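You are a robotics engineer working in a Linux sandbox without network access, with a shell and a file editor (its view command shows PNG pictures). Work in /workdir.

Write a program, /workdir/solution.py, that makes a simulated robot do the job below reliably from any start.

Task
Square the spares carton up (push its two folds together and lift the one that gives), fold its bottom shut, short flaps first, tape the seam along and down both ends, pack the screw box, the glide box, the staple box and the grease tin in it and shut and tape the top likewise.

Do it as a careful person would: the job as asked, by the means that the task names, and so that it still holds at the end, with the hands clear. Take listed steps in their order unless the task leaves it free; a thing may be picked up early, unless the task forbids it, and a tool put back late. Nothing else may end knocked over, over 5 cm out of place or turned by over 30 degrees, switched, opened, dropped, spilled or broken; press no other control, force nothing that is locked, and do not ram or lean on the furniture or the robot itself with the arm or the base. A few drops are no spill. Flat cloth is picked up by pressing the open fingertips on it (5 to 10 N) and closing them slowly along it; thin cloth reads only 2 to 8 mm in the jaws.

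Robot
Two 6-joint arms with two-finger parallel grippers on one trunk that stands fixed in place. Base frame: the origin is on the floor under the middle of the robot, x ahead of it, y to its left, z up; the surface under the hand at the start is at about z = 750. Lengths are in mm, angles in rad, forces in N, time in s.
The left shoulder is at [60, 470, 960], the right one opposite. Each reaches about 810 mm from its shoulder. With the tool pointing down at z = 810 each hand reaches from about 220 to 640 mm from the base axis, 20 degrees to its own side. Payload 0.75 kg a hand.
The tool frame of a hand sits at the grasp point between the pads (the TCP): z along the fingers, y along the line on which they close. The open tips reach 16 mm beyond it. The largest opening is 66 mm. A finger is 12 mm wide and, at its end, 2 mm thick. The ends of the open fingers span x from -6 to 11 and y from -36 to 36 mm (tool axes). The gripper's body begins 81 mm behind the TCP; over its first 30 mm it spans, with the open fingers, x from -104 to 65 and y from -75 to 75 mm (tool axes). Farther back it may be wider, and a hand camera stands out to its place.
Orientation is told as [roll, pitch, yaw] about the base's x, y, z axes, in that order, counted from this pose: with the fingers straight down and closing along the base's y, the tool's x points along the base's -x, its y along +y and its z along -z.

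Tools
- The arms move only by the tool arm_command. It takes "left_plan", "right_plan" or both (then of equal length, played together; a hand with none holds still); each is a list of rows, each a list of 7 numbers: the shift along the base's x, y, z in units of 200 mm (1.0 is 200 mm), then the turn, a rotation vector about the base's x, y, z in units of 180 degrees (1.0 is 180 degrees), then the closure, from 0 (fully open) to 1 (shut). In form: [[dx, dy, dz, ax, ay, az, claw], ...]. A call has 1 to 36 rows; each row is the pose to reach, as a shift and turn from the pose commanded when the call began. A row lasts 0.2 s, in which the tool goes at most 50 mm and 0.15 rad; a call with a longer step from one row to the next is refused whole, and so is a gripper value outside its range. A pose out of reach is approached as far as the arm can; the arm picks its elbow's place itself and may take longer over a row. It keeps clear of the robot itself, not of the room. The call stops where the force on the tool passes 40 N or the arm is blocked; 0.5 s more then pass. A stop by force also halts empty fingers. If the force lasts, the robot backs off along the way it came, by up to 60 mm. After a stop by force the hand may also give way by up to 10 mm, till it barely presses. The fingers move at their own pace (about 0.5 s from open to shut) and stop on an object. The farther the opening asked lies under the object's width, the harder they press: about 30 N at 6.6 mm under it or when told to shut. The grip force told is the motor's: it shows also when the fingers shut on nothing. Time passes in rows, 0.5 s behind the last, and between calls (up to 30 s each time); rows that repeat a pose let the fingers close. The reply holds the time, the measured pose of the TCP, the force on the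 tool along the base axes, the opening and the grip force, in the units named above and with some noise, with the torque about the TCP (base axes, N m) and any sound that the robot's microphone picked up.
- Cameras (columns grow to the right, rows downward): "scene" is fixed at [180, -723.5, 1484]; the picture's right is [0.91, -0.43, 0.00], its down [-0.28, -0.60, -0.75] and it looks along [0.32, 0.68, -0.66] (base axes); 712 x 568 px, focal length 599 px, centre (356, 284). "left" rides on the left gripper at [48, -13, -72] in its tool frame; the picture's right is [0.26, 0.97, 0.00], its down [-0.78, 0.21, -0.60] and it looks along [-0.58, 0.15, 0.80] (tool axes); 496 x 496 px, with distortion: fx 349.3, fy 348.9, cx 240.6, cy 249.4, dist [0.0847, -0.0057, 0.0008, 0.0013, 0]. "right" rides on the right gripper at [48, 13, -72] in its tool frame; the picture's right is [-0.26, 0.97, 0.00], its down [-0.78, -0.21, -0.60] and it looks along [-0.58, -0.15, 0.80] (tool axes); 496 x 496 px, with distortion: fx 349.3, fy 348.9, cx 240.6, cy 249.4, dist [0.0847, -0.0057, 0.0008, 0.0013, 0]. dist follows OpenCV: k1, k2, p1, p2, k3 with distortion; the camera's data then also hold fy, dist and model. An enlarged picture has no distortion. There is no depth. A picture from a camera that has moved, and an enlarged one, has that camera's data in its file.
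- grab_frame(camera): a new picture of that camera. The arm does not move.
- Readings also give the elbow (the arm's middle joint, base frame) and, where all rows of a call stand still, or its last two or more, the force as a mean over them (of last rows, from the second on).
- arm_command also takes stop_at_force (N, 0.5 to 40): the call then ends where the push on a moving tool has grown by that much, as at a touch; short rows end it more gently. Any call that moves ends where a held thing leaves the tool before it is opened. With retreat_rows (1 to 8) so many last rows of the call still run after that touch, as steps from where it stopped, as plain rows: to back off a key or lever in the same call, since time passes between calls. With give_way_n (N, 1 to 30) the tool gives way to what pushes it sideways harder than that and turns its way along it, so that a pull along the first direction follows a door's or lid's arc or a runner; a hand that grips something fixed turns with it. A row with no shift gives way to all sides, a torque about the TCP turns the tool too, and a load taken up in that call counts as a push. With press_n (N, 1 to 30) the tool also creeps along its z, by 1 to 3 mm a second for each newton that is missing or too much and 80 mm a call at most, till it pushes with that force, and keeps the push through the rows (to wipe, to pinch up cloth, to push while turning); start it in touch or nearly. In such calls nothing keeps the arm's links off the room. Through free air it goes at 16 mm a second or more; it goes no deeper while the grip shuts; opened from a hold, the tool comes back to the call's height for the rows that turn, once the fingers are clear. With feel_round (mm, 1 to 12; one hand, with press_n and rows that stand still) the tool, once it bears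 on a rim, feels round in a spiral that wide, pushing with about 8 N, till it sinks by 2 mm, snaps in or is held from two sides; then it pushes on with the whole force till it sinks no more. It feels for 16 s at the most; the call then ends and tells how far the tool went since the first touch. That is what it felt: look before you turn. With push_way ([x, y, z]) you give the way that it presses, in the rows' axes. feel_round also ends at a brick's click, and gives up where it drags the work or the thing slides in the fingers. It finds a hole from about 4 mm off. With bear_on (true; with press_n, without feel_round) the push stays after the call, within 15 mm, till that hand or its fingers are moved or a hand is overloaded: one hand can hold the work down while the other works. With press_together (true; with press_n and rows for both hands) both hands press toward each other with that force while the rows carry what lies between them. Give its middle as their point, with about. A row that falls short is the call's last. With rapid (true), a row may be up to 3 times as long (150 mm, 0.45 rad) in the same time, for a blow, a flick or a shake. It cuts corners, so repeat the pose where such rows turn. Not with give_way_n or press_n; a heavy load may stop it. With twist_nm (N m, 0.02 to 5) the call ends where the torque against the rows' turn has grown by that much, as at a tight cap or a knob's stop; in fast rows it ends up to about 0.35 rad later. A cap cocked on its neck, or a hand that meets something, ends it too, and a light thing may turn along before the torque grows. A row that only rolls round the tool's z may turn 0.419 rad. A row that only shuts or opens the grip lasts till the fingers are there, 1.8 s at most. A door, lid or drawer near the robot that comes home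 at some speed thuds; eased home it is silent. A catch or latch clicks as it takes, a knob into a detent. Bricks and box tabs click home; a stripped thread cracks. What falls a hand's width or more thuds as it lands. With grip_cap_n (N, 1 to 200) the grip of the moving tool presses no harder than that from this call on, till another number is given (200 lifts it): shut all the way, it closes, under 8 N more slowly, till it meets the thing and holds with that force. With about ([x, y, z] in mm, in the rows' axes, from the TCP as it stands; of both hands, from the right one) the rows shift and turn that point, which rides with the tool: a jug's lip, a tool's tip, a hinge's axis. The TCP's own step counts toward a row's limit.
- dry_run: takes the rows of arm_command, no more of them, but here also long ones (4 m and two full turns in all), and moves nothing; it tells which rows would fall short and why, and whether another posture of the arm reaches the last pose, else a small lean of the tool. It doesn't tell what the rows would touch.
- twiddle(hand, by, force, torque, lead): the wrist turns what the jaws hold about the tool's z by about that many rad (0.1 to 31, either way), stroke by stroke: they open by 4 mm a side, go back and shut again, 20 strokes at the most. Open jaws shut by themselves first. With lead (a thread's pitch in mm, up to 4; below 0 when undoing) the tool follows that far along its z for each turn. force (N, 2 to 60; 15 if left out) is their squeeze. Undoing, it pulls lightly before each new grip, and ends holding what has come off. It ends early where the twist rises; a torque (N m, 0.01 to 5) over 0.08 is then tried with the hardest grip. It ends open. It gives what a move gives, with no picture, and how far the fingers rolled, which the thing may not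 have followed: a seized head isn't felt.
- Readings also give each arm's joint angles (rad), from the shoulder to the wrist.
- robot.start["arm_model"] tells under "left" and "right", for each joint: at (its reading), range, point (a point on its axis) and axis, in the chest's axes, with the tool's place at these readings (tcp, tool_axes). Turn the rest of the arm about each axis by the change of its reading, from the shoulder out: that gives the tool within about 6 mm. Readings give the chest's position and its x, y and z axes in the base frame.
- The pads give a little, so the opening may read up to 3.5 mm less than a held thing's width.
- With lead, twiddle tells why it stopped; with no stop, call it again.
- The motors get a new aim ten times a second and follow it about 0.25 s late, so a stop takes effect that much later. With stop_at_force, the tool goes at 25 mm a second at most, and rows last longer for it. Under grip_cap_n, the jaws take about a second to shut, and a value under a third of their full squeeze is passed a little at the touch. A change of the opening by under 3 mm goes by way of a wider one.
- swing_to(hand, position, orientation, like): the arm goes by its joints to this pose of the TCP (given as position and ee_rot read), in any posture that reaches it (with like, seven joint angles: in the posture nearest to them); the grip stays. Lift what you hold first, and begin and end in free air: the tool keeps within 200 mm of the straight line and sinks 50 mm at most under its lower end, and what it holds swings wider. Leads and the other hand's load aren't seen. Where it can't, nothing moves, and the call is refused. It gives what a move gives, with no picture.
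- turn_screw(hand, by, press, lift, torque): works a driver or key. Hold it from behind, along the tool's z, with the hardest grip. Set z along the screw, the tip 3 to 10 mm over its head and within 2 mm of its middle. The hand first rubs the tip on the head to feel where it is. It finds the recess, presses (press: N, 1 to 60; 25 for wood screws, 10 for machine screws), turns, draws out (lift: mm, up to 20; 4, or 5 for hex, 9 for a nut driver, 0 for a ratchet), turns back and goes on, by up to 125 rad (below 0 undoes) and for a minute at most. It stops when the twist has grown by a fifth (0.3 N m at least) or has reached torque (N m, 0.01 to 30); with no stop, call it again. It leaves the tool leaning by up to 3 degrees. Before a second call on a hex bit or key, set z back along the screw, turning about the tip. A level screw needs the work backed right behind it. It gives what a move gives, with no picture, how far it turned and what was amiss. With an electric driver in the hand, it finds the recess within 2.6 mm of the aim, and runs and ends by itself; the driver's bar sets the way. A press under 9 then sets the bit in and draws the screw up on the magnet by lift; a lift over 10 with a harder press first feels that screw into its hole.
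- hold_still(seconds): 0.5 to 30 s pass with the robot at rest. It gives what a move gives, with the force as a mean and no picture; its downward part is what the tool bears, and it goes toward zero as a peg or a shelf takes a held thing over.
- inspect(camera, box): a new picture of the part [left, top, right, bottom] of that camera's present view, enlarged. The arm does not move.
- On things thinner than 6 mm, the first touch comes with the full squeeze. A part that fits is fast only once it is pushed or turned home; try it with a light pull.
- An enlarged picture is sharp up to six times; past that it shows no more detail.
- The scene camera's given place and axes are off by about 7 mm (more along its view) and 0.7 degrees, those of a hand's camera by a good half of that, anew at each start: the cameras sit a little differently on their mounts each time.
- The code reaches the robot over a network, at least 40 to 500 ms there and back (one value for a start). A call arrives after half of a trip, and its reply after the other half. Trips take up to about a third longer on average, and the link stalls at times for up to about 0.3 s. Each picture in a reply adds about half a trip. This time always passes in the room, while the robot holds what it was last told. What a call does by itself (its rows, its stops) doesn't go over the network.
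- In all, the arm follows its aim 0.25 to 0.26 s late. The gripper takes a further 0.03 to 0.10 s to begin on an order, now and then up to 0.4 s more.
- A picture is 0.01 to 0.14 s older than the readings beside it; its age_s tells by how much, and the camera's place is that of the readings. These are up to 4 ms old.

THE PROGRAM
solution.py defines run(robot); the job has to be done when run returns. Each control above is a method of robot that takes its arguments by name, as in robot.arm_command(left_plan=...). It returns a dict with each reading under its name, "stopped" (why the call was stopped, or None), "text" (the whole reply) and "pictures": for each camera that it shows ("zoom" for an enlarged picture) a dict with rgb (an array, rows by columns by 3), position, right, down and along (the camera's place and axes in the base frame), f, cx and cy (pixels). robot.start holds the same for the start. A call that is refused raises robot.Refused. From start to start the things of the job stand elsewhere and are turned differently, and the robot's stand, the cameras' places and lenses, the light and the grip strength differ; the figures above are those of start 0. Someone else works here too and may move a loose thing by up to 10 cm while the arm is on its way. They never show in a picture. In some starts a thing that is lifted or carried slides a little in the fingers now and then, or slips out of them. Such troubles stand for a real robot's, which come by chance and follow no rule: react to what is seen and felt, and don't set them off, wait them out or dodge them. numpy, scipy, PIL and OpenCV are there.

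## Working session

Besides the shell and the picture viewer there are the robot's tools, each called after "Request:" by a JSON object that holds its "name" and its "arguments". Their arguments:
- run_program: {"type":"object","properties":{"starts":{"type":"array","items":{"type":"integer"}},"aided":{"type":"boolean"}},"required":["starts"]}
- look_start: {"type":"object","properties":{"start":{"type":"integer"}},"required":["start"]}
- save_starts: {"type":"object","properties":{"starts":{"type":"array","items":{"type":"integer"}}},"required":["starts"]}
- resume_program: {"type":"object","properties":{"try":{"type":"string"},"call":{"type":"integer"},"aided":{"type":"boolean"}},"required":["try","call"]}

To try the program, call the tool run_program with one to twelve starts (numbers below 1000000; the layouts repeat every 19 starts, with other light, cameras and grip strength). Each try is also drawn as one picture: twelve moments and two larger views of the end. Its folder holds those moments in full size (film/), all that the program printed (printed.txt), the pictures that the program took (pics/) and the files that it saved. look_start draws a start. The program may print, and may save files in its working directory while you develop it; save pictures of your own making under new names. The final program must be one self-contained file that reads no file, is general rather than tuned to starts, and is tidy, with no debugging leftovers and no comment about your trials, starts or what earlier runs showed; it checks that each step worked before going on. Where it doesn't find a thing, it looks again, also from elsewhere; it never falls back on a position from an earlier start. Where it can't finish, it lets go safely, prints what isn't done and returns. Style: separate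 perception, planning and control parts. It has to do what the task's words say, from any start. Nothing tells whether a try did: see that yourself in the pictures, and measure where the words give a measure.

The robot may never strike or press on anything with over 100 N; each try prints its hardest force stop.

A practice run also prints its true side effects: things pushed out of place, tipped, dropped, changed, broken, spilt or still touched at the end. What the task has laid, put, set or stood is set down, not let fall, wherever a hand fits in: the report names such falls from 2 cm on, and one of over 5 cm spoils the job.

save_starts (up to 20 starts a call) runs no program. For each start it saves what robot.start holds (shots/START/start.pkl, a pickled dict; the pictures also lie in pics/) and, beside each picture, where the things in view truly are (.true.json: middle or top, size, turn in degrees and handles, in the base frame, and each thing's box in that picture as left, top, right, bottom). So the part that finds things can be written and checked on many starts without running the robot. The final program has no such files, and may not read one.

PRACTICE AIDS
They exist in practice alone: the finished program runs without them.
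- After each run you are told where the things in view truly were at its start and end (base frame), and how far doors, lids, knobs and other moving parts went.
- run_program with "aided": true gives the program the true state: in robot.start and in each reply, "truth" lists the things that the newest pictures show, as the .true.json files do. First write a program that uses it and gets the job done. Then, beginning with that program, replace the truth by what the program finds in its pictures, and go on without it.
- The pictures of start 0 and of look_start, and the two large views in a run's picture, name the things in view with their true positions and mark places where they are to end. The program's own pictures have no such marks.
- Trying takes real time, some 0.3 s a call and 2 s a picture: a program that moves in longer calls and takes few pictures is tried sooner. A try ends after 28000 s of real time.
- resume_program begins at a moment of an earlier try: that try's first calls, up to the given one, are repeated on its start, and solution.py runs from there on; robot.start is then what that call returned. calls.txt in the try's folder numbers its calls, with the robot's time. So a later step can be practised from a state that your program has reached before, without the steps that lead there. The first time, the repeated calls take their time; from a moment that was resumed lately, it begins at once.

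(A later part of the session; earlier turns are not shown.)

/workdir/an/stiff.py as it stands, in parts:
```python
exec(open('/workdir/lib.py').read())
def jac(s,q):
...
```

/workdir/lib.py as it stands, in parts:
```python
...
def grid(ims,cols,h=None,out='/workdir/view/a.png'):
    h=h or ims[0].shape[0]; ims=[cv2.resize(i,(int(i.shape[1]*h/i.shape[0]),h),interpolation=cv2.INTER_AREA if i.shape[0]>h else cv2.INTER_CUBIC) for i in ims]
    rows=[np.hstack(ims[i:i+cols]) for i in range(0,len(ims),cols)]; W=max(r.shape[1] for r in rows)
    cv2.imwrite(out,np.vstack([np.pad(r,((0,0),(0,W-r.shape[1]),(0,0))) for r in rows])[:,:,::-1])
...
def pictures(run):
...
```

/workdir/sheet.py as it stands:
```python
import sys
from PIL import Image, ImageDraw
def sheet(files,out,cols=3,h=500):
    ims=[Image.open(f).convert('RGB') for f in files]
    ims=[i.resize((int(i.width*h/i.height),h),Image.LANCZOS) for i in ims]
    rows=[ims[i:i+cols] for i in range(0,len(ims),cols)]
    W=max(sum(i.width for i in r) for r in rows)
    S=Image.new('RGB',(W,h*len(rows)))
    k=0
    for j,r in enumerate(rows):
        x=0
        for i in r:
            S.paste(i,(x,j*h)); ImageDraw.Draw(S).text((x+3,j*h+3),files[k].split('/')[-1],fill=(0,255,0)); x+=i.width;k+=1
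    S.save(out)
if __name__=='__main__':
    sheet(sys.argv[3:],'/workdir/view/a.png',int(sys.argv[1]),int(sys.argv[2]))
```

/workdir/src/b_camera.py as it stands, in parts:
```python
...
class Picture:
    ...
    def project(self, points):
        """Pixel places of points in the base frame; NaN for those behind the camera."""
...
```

View /workdir/view/a.png

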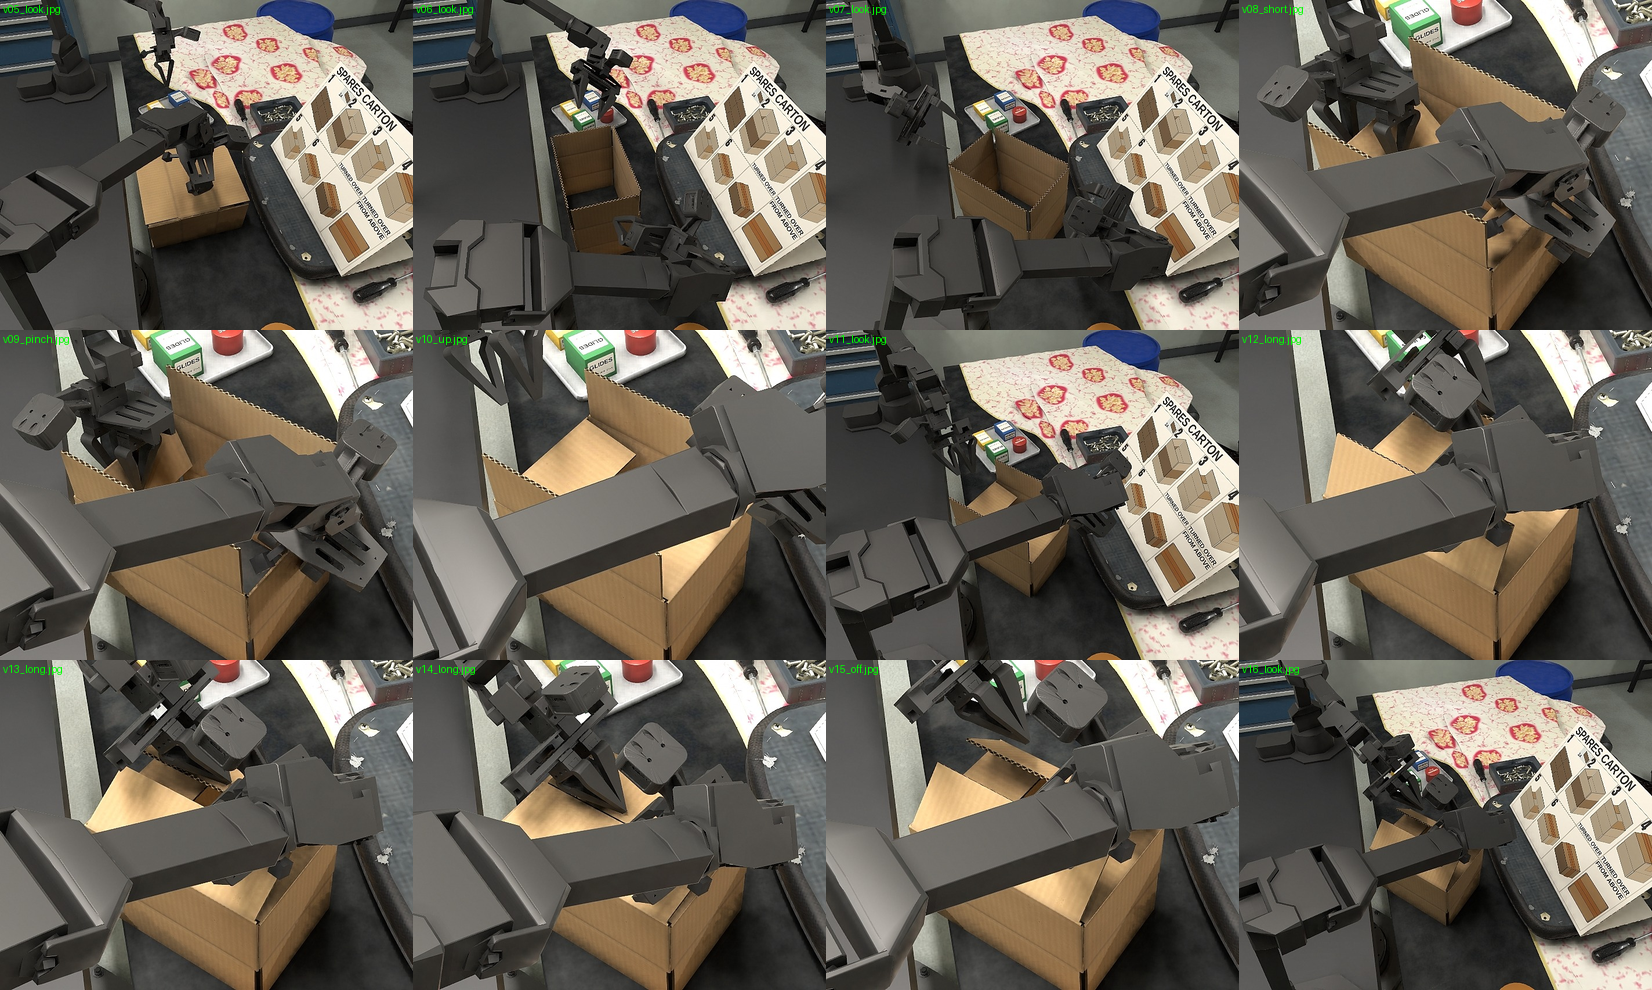

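```bash
cd /workdir && ls runs/048*/ | head -40 | tr '\n' ' '; cut -c1-150 runs/048*/log.txt | head -70; cat dev/k4.py | head -30; python3 sheet.py 4 330 $(ls runs/048*/v*.jpg | head -12)
```

```text
calls.txt film film.png log.txt pics printed.txt solution.py v01_begin.jpg v02_go.jpg v03_go.jpg v04_go.jpg v05_go.jpg v06_go.jpg v07_go.jpg v08_cam.jpg v09_go.jpg v10_cam.jpg v11_side.jpg v12_go.jpg v13_go.jpg v14_go.jpg v15_go.jpg v16_go.jpg v17_go.jpg   snap 1 begin bbf=89 fbf=90 lbf=94 lw=89 rbf=92 | ton 332,-194,874 y-43 t90 | gun 580,-332,1052 y155 t85
386,-139,874 th137
(142, -58, 38) t=268.4 | r p=606,-330,1006 e=-3,1,-19 a=1.9 F=10,0,-9 o=22.0/32
  snap 2 go bbf=89 fbf=90 lbf=94 lw=89 rbf=92 | ton 332,-194,874 y-43 t90 | gun 577,-324,946 y145 t91
    TRUE roller 138,-24,-55 lean 40 yaw 9.2 tilt -0.9 read 141,-3,-60
(142, -60, 38) t=273.3 | r p=609,-331,1009 e=-2,1,-8 a=0.4 F=14,-1,-3 o=22.0/32
(95, -60, 38) t=276.4 | r p=584,-317,1007 e=6,-20,-12 a=2.4 F=20,-4,-5 o=22.2/32
  snap 3 go bbf=89 fbf=90 lbf=94 lw=89 rbf=92 | ton 332,-193,874 y-43 t90 | gun 560,-311,944 y137 t89
    TRUE roller 125,-5,-73 lean 33 yaw -1.4 tilt 1.0 read 119,-5,-64
      ~ 280.3 heard: rip
      ~ 281.8 heard: rip
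(100, 5, 38) t=281.8 | r p=587,-306,1081 e=1,-9,0 a=2.0 F=-14,-2,-8 o=22.3/33
  snap 4 go bbf=89 fbf=90 lbf=94 lw=89 rbf=92 | ton 332,-193,874 y-43 t90 | gun 562,-299,1019 y137 t89
    TRUE roller 116,5,5 lean 34 yaw -1.6 tilt 0.9 read 106,5,19
(108, 38, 32) t=285.6 | r p=578,-296,1111 e=4,2,-12 a=1.4 F=21,0,2 o=22.3/33
  snap 5 go bbf=89 fbf=90 lbf=94 lw=89 rbf=92 | ton 332,-193,874 y-43 t90 | gun 557,-296,1046 y140 t88
    TRUE roller 121,0,20 lean 28 yaw -0.6 tilt 2.1 read 107,1,34
(88, 36, 28) t=289.2 | r p=550,-276,1127 e=4,2,-9 a=1.3 F=19,0,2 o=22.3/33
  snap 6 go bbf=89 fbf=90 lbf=94 lw=89 rbf=92 | ton 332,-193,874 y-43 t90 | gun 534,-279,1060 y139 t89
    TRUE roller 102,-2,25 lean 23 yaw -0.3 tilt 1.0 read 89,-1,37
      ~ 292.9 heard: rip
(85, -12, 25) t=292.9 | r p=541,-269,1102 e=2,1,8 a=3.4 F=10,1,7 o=21.8/31
  snap 7 go bbf=90 fbf=90 lbf=94 lw=89 rbf=92 | ton 332,-193,874 y-43 t90 | gun 518,-269,1036 y142 t85
    TRUE roller 73,-6,11 lean 29 yaw -3.9 tilt 5.0 read 81,6,8
  snap 8 cam bbf=90 fbf=90 lbf=94 lw=89 rbf=92 | ton 332,-193,874 y-43 t90 | gun 518,-268,1036 y142 t85
      ~ 296.0 heard: rip
      ~ 298.2 heard: rip
      ~ 299.9 heard: rip
(25, -12, 8) t=299.9 | r p=457,-191,1134 e=1,2,13 a=2.2 F=8,3,9 o=21.8/31
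  snap 9 go bbf=90 fbf=90 lbf=94 lw=89 | ton 332,-193,874 y-43 t90 | gun 449,-210,1066 y162 t84
    TRUE roller 18,-17,12 lean 11 yaw -3.9 tilt 5.9 read 28,0,10
  snap 10 cam bbf=90 fbf=90 lbf=94 lw=89 | ton 332,-193,874 y-43 t90 | gun 449,-210,1066 y162 t84
      ! stopped stopped in row 5 (left hand): the force on the tool passed its limit at 40 N (the readings
hold t=308.8 | l p=374,-50,948 e=0,0,0 a=0.0 F=1,-1,0 o=0.0/0 stopped in row 5 (left hand): the force on the tool passed its limit at 40 N (the readin
    tips ['-64,49,61', '85,18,244']
  snap 11 side bbf=90 fbf=90 lbf=94 lw=89 | ton 333,-197,874 y-44 t90 | gun 445,-210,1066 y170 t81
      ~ 318.7 heard: snap
(-90, -12, -30) t=318.7 | r p=274,-19,1127 e=-2,2,10 a=1.3 F=0,-12,-6 o=21.7/30
  snap 12 go bbf=90 fbf=90 lbf=94 lw=89 | ton 334,-196,874 y-44 t90 | gun 299,-70,1083 y-57 t88
    TRUE roller -84,-19,11 lean -30 yaw -10.0 tilt 2.1 read -89,0,8
(-122, -10, -48) t=323.5 | r p=210,40,1092 e=-2,2,5 a=2.5 F=1,-9,-4 o=21.7/30
  snap 13 go bbf=90 fbf=90 lbf=94 lw=89 rbf=92 | ton 334,-196,874 y-44 t90 | gun 242,-18,1064 y-52 t93
    TRUE roller -120,-16,5 lean -46 yaw -11.5 tilt -2.9 read -124,1,3
(-100, -35, -48) t=327.4 | r p=226,29,1056 e=-4,3,12 a=3.0 F=-1,2,0 o=21.8/30
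  snap 14 go bbf=90 fbf=90 lbf=94 lw=89 rbf=92 | ton 362,-215,874 y-38 t90 | gun 256,-30,1029 y-54 t93
    TRUE roller -100,-18,-30 lean -47 yaw -13.6 tilt -3.0 read -105,2,-33
(-98, -62, -48) t=329.9 | r p=224,25,1026 e=-6,2,12 a=3.1 F=-2,3,0 o=21.7/30
  snap 15 go bbf=90 fbf=90 lbf=94 lw=89 rbf=92 | ton 364,-216,874 y-38 t90 | gun 255,-34,999 y-54 t92
    TRUE roller -98,-23,-59 lean -47 yaw -12.3 tilt -1.9 read -104,-4,-64
(-125, -55, -15) t=334.9 | r p=288,-27,1075 e=-2,6,0 a=1.5 F=3,14,-2 o=21.7/30
  snap 16 go bbf=90 fbf=90 lbf=94 lw=89 rbf=91 | ton 369,-220,874 y-37 t90 | gun 301,-71,1022 y-73 t85
    TRUE roller -118,-19,-53 lean -16 yaw -13.7 tilt 5.1 read -124,0,-56
(-150, 50, -5) t=340.1 | r p=297,-32,1172 e=0,9,-6 a=1.1 F=0,2,-10 o=21.7/29
  snap 17 go bbf=90 fbf=90 lbf=94 lw=89 | ton 369,-220,874 y-37 t90 | gun 301,-69,1113 y-103 t82
    TRUE roller -146,-20,43 lean -5 yaw -11.9 tilt 8.0 read -151,1,40
def run(robot):
    A = begin(robot); A.claw = {'left': 0, 'right': 0}
    K = box_frame(); log(kpose(K)); box = around(A, K.p + vec(0, 0, 50), 260)
    F = shorts(A, K, box)
    reach_both(A, *F(150, 150, 32), claw={'left': 0, 'right': 0})
    both(A, [F(135, 108, 30), F(100, 106, 28), F(70, 92, 24), F(66, 60, 18)], step=14); note(A, 'short')
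    pair(A, [F(80, 150, 30)], step=30); snap(A, 'up', box=box)
    for lam in (35, 55):
        K = box_frame(); log(kpose(K))
        P = lambda K, g, up=0: [clasp(K, s, g, 0, lam) + up * Z for s in SIDES]
        reach_both(A, *P(K, 165, 110), claw={'left': 0, 'right': 0})
        pair(A, [P(K, 140, 0)], hold=1)
        pair(A, [P(K, 106, 0)], step=10); note(A, 'sq'); tiplog(A, K)
        pair(A, [P(K, 106, 50)], step=15); note(A, 'lift'); tiplog(A, K); snap(A, 'lift', box=box)
        A.last = robot.hold_still(seconds=4); note(A, 'held'); snap(A, 'held', box=box)
        pair(A, [P(K, 106, -4)], step=15); pair(A, [P(K, 145, 0), P(K, 160, 90)]); snap(A, 'off', box=box)
    K = box_frame(); log(kpose(K))
    adjust(A, K, heading(130, 381, -150, 874))
    K = box_frame(); box = around(A, K.p + vec(0, 0, 50), 220)
    fold_shorts(A, K, box)
    K = box_frame(); log(kpose(K))
    fold_longs(A, K, box); snap(A, 'end', box=box); log(kpose(box_frame()))
```

View /workdir/view/a.png

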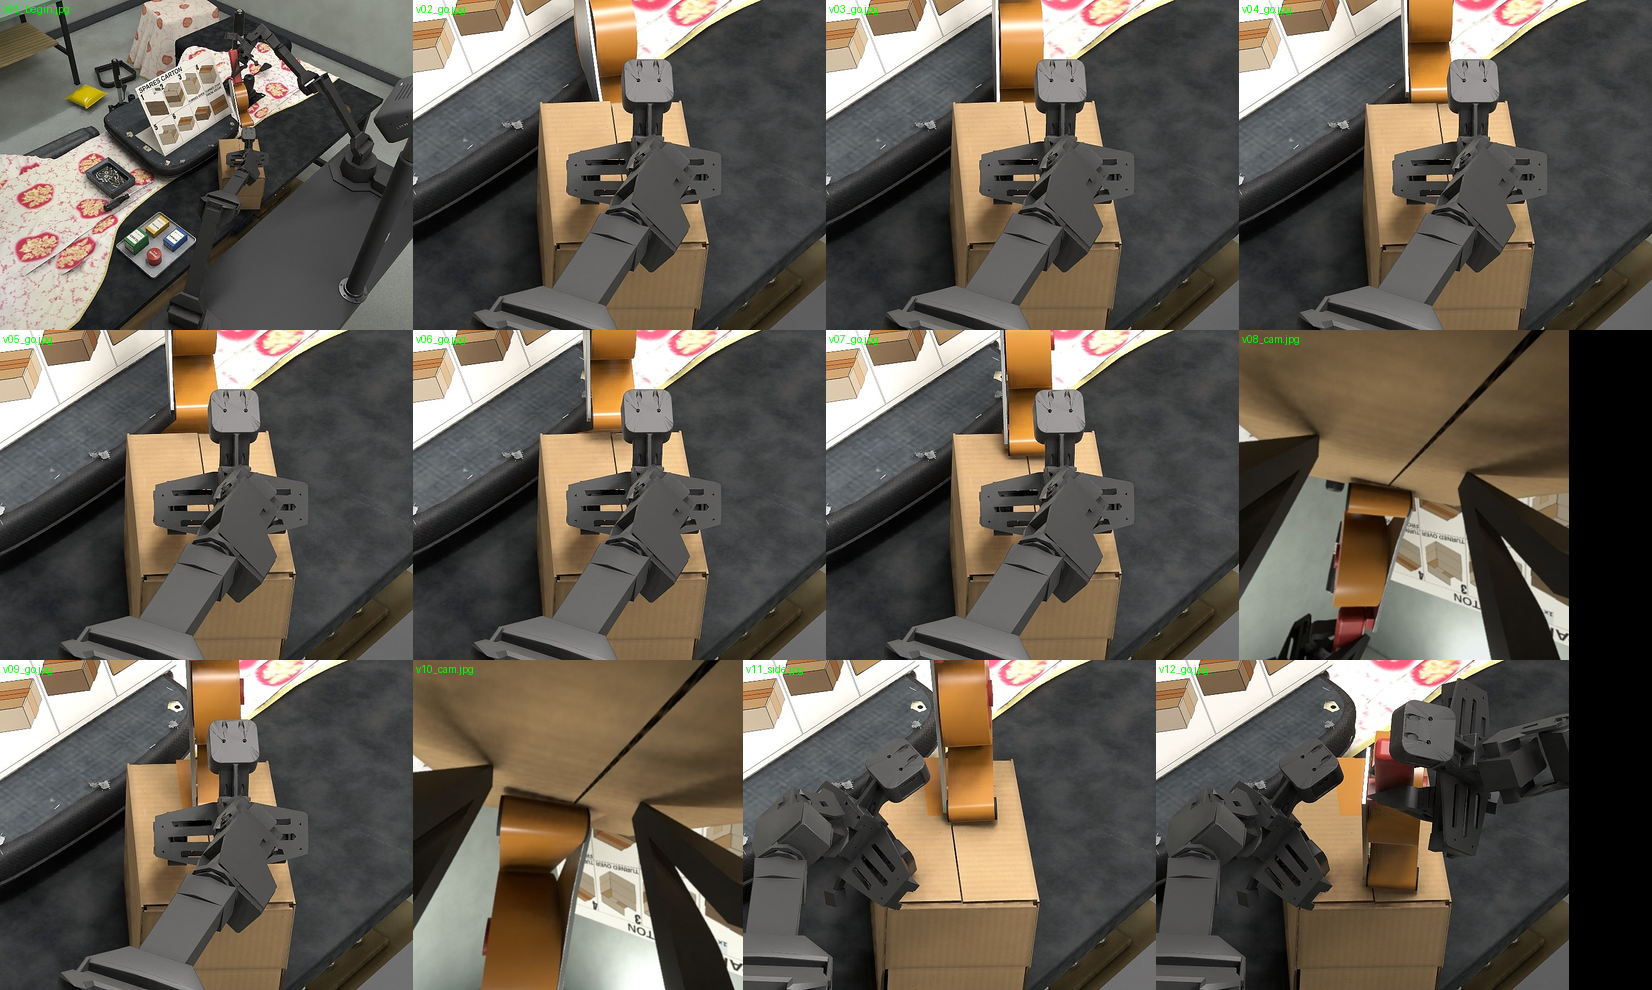

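```bash
cd /workdir && cat > an/seat.py <<'EOF'
exec(open('/workdir/lib.py').read())
out=[]
for run in ('057_start3','056_start0'):
    P=pictures(run); p=[q for q in P if q.camera=='scene'][1]
    for z in (750,821):
        xs=np.arange(850,100,-1.25); ys=np.arange(450,-700,-1.25)
        g=np.stack([*np.meshgrid(xs,ys,indexing='ij'),np.full((len(xs),len(ys)),z)],-1)
        uv=p.project(g).astype(np.float32); im=cv2.remap(p.rgb,uv[...,0],uv[...,1],cv2.INTER_LINEAR)
        im=(255*(im/255)**.6).astype(np.uint8)
        for x in range(200,850,100): cv2.line(im,(0,int((850-x)/1.25)),(im.shape[1],int((850-x)/1.25)),(0,255,0),1); cv2.putText(im,str(x),(2,int((850-x)/1.25)-2),0,.5,(0,255,0))
        for y in range(-600,450,200): cv2.line(im,(int((450-y)/1.25),0),(int((450-y)/1.25),im.shape[0]),(0,255,0),1); cv2.putText(im,str(y),(int((450-y)/1.25)+2,14),0,.5,(0,255,0))
        out.append(im)
grid(out,2,480)
EOF
python3 an/seat.py
```

```text
(no output)
```

View /workdir/view/a.png

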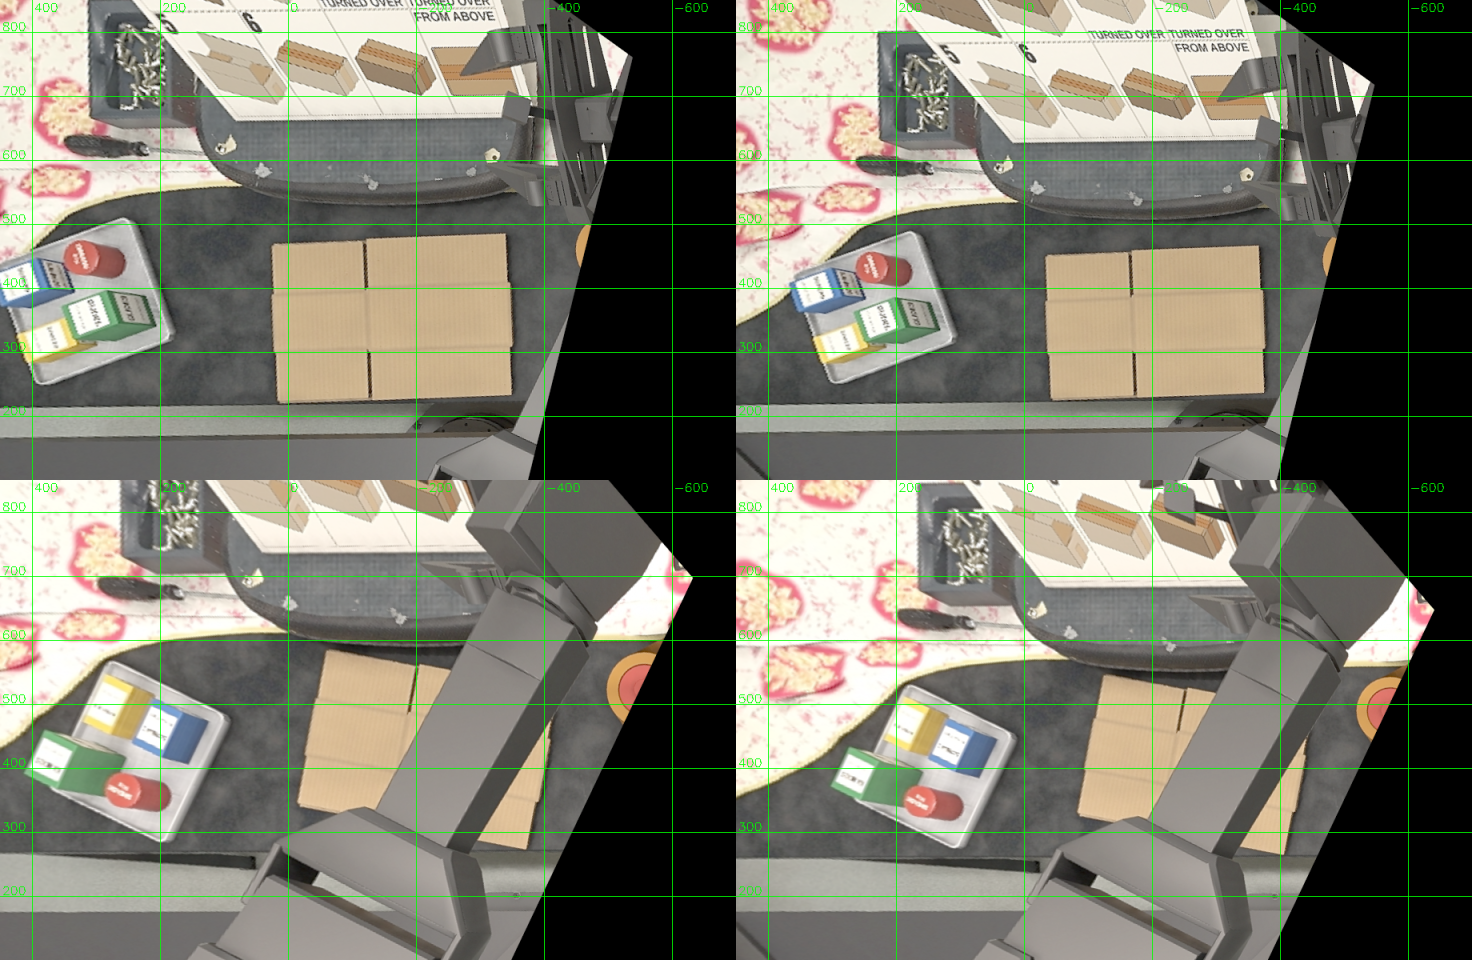

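```bash
cd /workdir; ls; wc -l src/*.py dev/*.py; cat src/a_geometry.py src/b_camera.py src/c_things.py
```

```text
__pycache__
an
b.sh
dev
l.sh
lib.py
off.py
ortho.py
pics
runs
sheet.py
shots
solution.py
src
start0
v.sh
view
  171 src/a_geometry.py
  127 src/b_camera.py
   13 src/c_things.py
  153 src/e_arms.py
  162 src/f_plan.py
  105 src/g_job.py
   10 dev/box.py
   22 dev/c1.py
   15 dev/c2.py
  175 dev/core.py
   60 dev/dbg.py
   29 dev/e1.py
   20 dev/e10.py
   28 dev/e11.py
   23 dev/e12.py
   18 dev/e13.py
   29 dev/e14.py
   20 dev/e15.py
   20 dev/e2.py
   24 dev/e3.py
   42 dev/e4.py
   16 dev/e5.py
   22 dev/e6.py
   29 dev/e7.py
   64 dev/e8.py
   31 dev/e9.py
   18 dev/gunlib.py
   23 dev/j1.py
   17 dev/k1.py
   12 dev/k2.py
   18 dev/k3.py
   22 dev/k4.py
   28 dev/k5.py
   24 dev/k6.py
   29 dev/k7.py
   53 dev/kin.py
   33 dev/s1.py
   25 dev/s2.py
    7 dev/sq.py
   39 dev/t.py
   38 dev/tape.py
    7 dev/x1.py
   24 dev/x2.py
 1845 total
import math

import cv2
import numpy as np
from scipy.optimize import least_squares
from scipy.spatial.transform import Rotation

# ======================================================================================
# Geometry. Lengths are in mm; angles are in degrees, but for joints and rotation vectors.
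# ======================================================================================

X, Y, Z = np.eye(3)
TABLE = 750.0
TOOL_DOWN = np.diag([-1.0, 1.0, -1.0])
SIDES = ('left', 'right')
END = {'left': -1, 'right': 1}


class Trouble(Exception):
    """A step has not worked."""


def vec(*values):
    return np.array(values, float)


def unit(v):
    return np.asarray(v, float) / np.linalg.norm(v, axis=-1, keepdims=True)


def sin(degrees):
    return math.sin(math.radians(degrees))


def cos(degrees):
    return math.cos(math.radians(degrees))


def bearing(v):
    return math.degrees(math.atan2(v[1], v[0]))


def wrap(degrees, period=360):
    return (degrees + period / 2) % period - period / 2


def spin(vector):
    return cv2.Rodrigues(np.asarray(vector, float))[0]


def turn(axis, degrees):
    return spin(unit(axis) * math.radians(degrees))


def rotvec(R):
    return Rotation.from_matrix(R).as_rotvec()


def aim(z, y):
    """Tool axes with the fingers along z that close as nearly along y as they can."""
    z = unit(z)
    x = unit(np.cross(y, z))
    return np.column_stack([x, np.cross(z, x), z])


class Pose:
    def __init__(self, p=(0, 0, 0), R=np.eye(3)):
        self.p, self.R = np.array(p, float), np.array(R, float)

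    def __matmul__(self, other):
        if isinstance(other, Pose):
            return Pose(self.p + self.R @ other.p, self.R @ other.R)
        return np.asarray(other, float) @ self.R.T + self.p

    def __add__(self, shift):
        return Pose(self.p + shift, self.R)

    def __sub__(self, shift):
        return Pose(self.p - shift, self.R)

    @property
    def yaw(self):
        return bearing(self.R[:, 0])

    def inv(self):
        return Pose(-self.R.T @ self.p, self.R.T)

    def turned(self, axis, degrees, about):
        Q = turn(axis, degrees)
        return Pose(about + Q @ (self.p - about), Q @ self.R)

    def toward(self, other, share):
        return Pose(self.p + share * (other.p - self.p), spin(share * rotvec(other.R @ self.R.T)) @ self.R)

    def gap(self, other):
        return np.linalg.norm(other.p - self.p), np.linalg.norm(rotvec(other.R @ self.R.T))


def level(x, y, z, yaw):
    return Pose((x, y, z), turn(Z, yaw))


def tool_with(spot, at, R):
    """The tool pose with axes R that has this spot of the tool at this place."""
    return Pose(at - R @ np.asarray(spot, float), R)


# ======================================================================================
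# Arm model
# ======================================================================================

SHOULDER = {'left': vec(60, 470, 960), 'right': vec(60, -470, 960)}
UPPER_ARM, FOREARM, HAND = math.hypot(59.5, 300), 300.0, 199.7
STIFFNESS = vec(72, 480, 420, 36, 75, 12)
JOINT_RANGE = np.array([[-3.05, 3.05], [-1.815, 1.22], [0.035, 3.1], [-3.05, 3.05], [-1.83, 2.2], [-3.05, 3.05]])


def forward(side, q):
    m = END[side]
    upper = spin(m * q[0] * Z) @ spin(q[1] * Y)
    fore = upper @ spin((q[2] - math.pi / 2) * Y)
    L = fore @ spin(m * q[3] * X) @ spin(q[4] * Y) @ spin(m * q[5] * X)
    wrist = SHOULDER[side] + upper @ vec(59.5, 0, 300) + FOREARM * fore[:, 0]
    return Pose(wrist + HAND * L[:, 0], np.column_stack([-L[:, 2], L[:, 1], L[:, 0]]))


def stretch(side, pose):
    return np.linalg.norm(pose.p - HAND * pose.R[:, 2] - SHOULDER[side])


def within_reach(side, pose, most=603.0):
    arm = pose.p - HAND * pose.R[:, 2] - SHOULDER[side]
    return pose - arm * max(0, 1 - most / np.linalg.norm(arm))


def posture(side, pose, flipped=False):
    """The joint angles, elbow up, that come nearest to this pose; a flipped wrist is bent the other way."""
    w = within_reach(side, pose).p - HAND * pose.R[:, 2] - SHOULDER[side]
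    d = np.linalg.norm(w)
    waist, rise = math.atan2(w[1], w[0]), math.asin(w[2] / d)
    upper = rise + math.acos((UPPER_ARM ** 2 + d * d - FOREARM ** 2) / (2 * UPPER_ARM * d))
    fore = math.acos((FOREARM ** 2 + d * d - UPPER_ARM ** 2) / (2 * FOREARM * d)) - rise
    lean = math.atan2(300, 59.5) - upper
    W = (spin(waist * Z) @ spin(fore * Y)).T @ np.column_stack([pose.R[:, 2], pose.R[:, 1], -pose.R[:, 0]])
    s, m = -1 if flipped else 1, END[side]
    roll, pitch = math.atan2(s * W[1, 0], -s * W[2, 0]), s * math.acos(np.clip(W[0, 0], -1, 1))
    return vec(m * waist, lean, fore - lean + math.pi / 2, m * roll, pitch, m * math.atan2(s * W[0, 1], s * W[0, 2]))


def leeway(side, pose, flipped=False):
    """How far, in rad, this pose is from a joint's stop, a straight wrist and a straight elbow."""
    q = posture(side, pose, flipped)
    stops = np.min(np.minimum(q - JOINT_RANGE[:, 0], JOINT_RANGE[:, 1] - q))
    return min(stops, abs(q[4]) - 0.1, (603 - stretch(side, pose)) / 100)


def pushing(side, pose, force, spot=(0, 0, 0)):
    """The command under which the soft arm, held at this pose, pushes with this force at this spot of the tool."""
    q = posture(side, pose)
    at = forward(side, q) @ spot
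    torque = vec(*((forward(side, q + 1e-4 * e) @ spot - at) @ force / 0.1 for e in np.eye(6)))
    q = q + torque / STIFFNESS
    return forward(side, np.r_[q[0], min(q[1], JOINT_RANGE[1, 1]), max(q[2], 0.3), q[3:]])


def by_joints(side, start, end, flipped=False, n=12):
    """Way points on a straight line whose turns are those of an even run of the joints."""
    a, b = posture(side, start, flipped), posture(side, end, flipped)
    return [Pose(start.p + s * (end.p - start.p), forward(side, a + s * (b - a)).R) for s in np.linspace(0, 1, n + 1)[1:]]


# ======================================================================================
# Perception: cameras and their calibration
# ======================================================================================

def read_pose(reply, side):
    R = Rotation.from_euler('xyz', reply[side + '_ee_rot']).as_matrix() @ TOOL_DOWN
    return Pose(reply[side + '_position'], R)


def joint_angles(reply, side):
    return np.delete(np.array(reply[side + '_joint angles'], float), 2)


class Picture:
    """A picture with its camera; eye is the camera's pose (x right, y down, z along the view)."""

    def __init__(self, data, camera, flipped=False):
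        self.rgb, self.camera, self.flipped = np.ascontiguousarray(data['rgb'][:, :, :3]), camera, flipped
        self.focal, self.centre = vec(data['f'], data.get('fy', data['f'])), vec(data['cx'], data['cy'])
        self.dist = np.array(data['dist'] if data.get('dist') is not None else np.zeros(5), float)
        axes = np.column_stack([data['right'], data['down'], data['along']])
        self.told = self.eye = Pose(data['position'], Rotation.from_matrix(axes).as_matrix())

    def project(self, points):
        """Pixel places of points in the base frame; NaN for those behind the camera."""
        q = (np.asarray(points, float) - self.eye.p) @ self.eye.R
        depth = np.where(q[..., 2] > 5, q[..., 2], np.nan)
        x, y = q[..., 0] / depth, q[..., 1] / depth
        k1, k2, p1, p2, _ = self.dist
        r = x * x + y * y
        gain = 1 + k1 * np.minimum(r, 2) + k2 * np.minimum(r, 2) ** 2
        bent = np.stack([x * gain + 2 * p1 * x * y + p2 * (r + 2 * x * x), y * gain + p1 * (r + 2 * y * y) + 2 * p2 * x * y], -1)
        return bent * self.focal + self.centre - 0.5

    def sight(self, pixels):
        """Directions through these pixels, in the camera's axes."""
        flat = (np.asarray(pixels, float).reshape(-1, 1, 2) + 0.5 - self.centre) / self.focal
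        flat = cv2.undistortPoints(flat, np.eye(3), self.dist)[:, 0]
        return unit(np.c_[flat, np.ones(len(flat))])

    def on_plane(self, pixels, z):
        rays = self.sight(pixels) @ self.eye.R.T
        return self.eye.p + rays * ((z - self.eye.p[2]) / rays[:, 2:])


class Calibration:
    """The zero errors of the joints and the mounting errors of the cameras."""

    ARM_SPREAD = np.r_[np.radians([1.2, 0.35, 0.35, 3, 2, 4]), 3, 3, 8, np.radians([0.4] * 3)]
    SPREAD = np.r_[ARM_SPREAD, ARM_SPREAD, 6, 6, 14, np.radians([0.7] * 3)]

    def __init__(self, start):
        self.errors = np.zeros(30)
        self.mount = {s: read_pose(start, s).inv() @ Picture(start['pictures'][s], s).told for s in SIDES}

    def zero(self, side):
        return self.errors[12 * SIDES.index(side):][:6]

    def eye(self, picture):
        if picture.camera not in SIDES:
            return picture.told @ Pose(self.errors[24:27], spin(self.errors[27:]))
        side = picture.camera
        joints = posture(side, picture.told @ self.mount[side].inv(), picture.flipped)
        seat = self.errors[12 * SIDES.index(side) + 6:]
        return forward(side, joints + self.zero(side)) @ self.mount[side] @ Pose(seat[:3], spin(seat[3:6]))

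    @staticmethod
    def _features(picture):
        grey = cv2.cvtColor(picture.rgb, cv2.COLOR_RGB2GRAY)
        grey = (255 * (grey / 255.0) ** 0.7).astype(np.uint8)
        spots, looks = cv2.SIFT_create(2500, contrastThreshold=0.015).detectAndCompute(grey, None)
        if looks is None or len(spots) < 2:
            return np.zeros((2, 3)) + Z, np.zeros((2, 128), np.float32)
        return picture.sight(np.array([s.pt for s in spots]) - 0.25), np.sqrt(looks / looks.sum(1, keepdims=True))

    @staticmethod
    def _skew(base, u, v):
        """The angle by which two rays from the ends of a base line miss each other."""
        spread = np.sum(np.cross(base, u) ** 2 + np.cross(base, v) ** 2, -1)
        return np.sum(base * np.cross(u, v), -1) / np.sqrt(spread + 1e-9)

    def _match(self, first, second, features_1, features_2):
        likeness = features_1[1] @ features_2[1].T
        best, back = likeness.argmax(1), likeness.argmax(0)
        distance = np.sqrt(np.maximum(2 + 2 * np.partition(-likeness, 1, axis=1)[:, :2], 0))
        sure = np.flatnonzero((back[best] == np.arange(len(best))) & (distance[:, 0] < 0.78 * distance[:, 1]))
        u, v = features_1[0][sure], features_2[0][best[sure]]
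        skew = self._skew(second.told.p - first.told.p, u @ first.told.R.T, v @ second.told.R.T)
        near = (np.abs(skew) < 0.1) & (np.linalg.norm(u - v, axis=1) > 0.01)
        u, v = u[near], v[near]
        if len(u) >= 12:
            _, fits = cv2.findEssentialMat(u[:, :2] / u[:, 2:], v[:, :2] / v[:, 2:], np.eye(3), cv2.RANSAC, 0.99, 0.004, 300)
            if fits is not None and fits.sum() >= 10:
                keep = np.flatnonzero(fits)
                keep = keep[::len(keep) // 60 + 1]
                return u[keep], v[keep]
        return u[:0], v[:0]

    def fit(self, pictures):
        """Fits the errors to what the pictures have in common. Returns how unsure the hands' places remain (mm)."""
        features = [self._features(p) for p in pictures]
        pairs = [(i, j, *self._match(pictures[i], pictures[j], features[i], features[j]))
                 for i in range(len(pictures)) for j in range(i) if pictures[i].told.gap(pictures[j].told)[0] > 25]
        first, second = (np.concatenate([np.full(len(p[2]), p[k]) for p in pairs]) for k in (0, 1))
        u, v = (np.concatenate([p[k] for p in pairs]) for k in (2, 3))

        def misses(x):
            self.errors = x * self.SPREAD
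            eyes = [self.eye(p) for p in pictures]
            place, axes = np.array([e.p for e in eyes]), np.array([e.R for e in eyes])
            return 350 * self._skew(place[second] - place[first], np.einsum('nij,nj->ni', axes[first], u),
                                    np.einsum('nij,nj->ni', axes[second], v))

        x = np.zeros(30)
        for scale in np.r_[np.geomspace(12, 0.5, 12), [0.5] * 4]:
            miss = misses(x)
            slope = np.column_stack([(misses(x + 1e-4 * e) - miss) / 1e-4 for e in np.eye(30)])
            weighted = slope.T / (4 * scale ** 2 + 4 * miss ** 2)
            sureness = weighted @ slope + np.eye(30)
            x -= np.linalg.solve(sureness, weighted @ miss + x)
        self.errors = x * self.SPREAD
        for picture in pictures:
            picture.eye = self.eye(picture)
        doubt = (np.sqrt(np.diag(np.linalg.inv(sureness))) * self.SPREAD)[:24].reshape(2, 12)
        return np.linalg.norm(doubt[:, :5] * [500, 500, 350, 200, 200], axis=1).max()


# ======================================================================================
# Perception: the things of the job
# ======================================================================================

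LENGTH, WIDTH, CARD = 220.0, 150.0, 3.5
MIDDLE = {'lying': 828.5, 'on flaps': 874.0, 'upright': 799.0}


class Thing:
    def __init__(self, name, pose, size):
        self.name, self.pose, self.size = name, pose, np.array(size, float)
```

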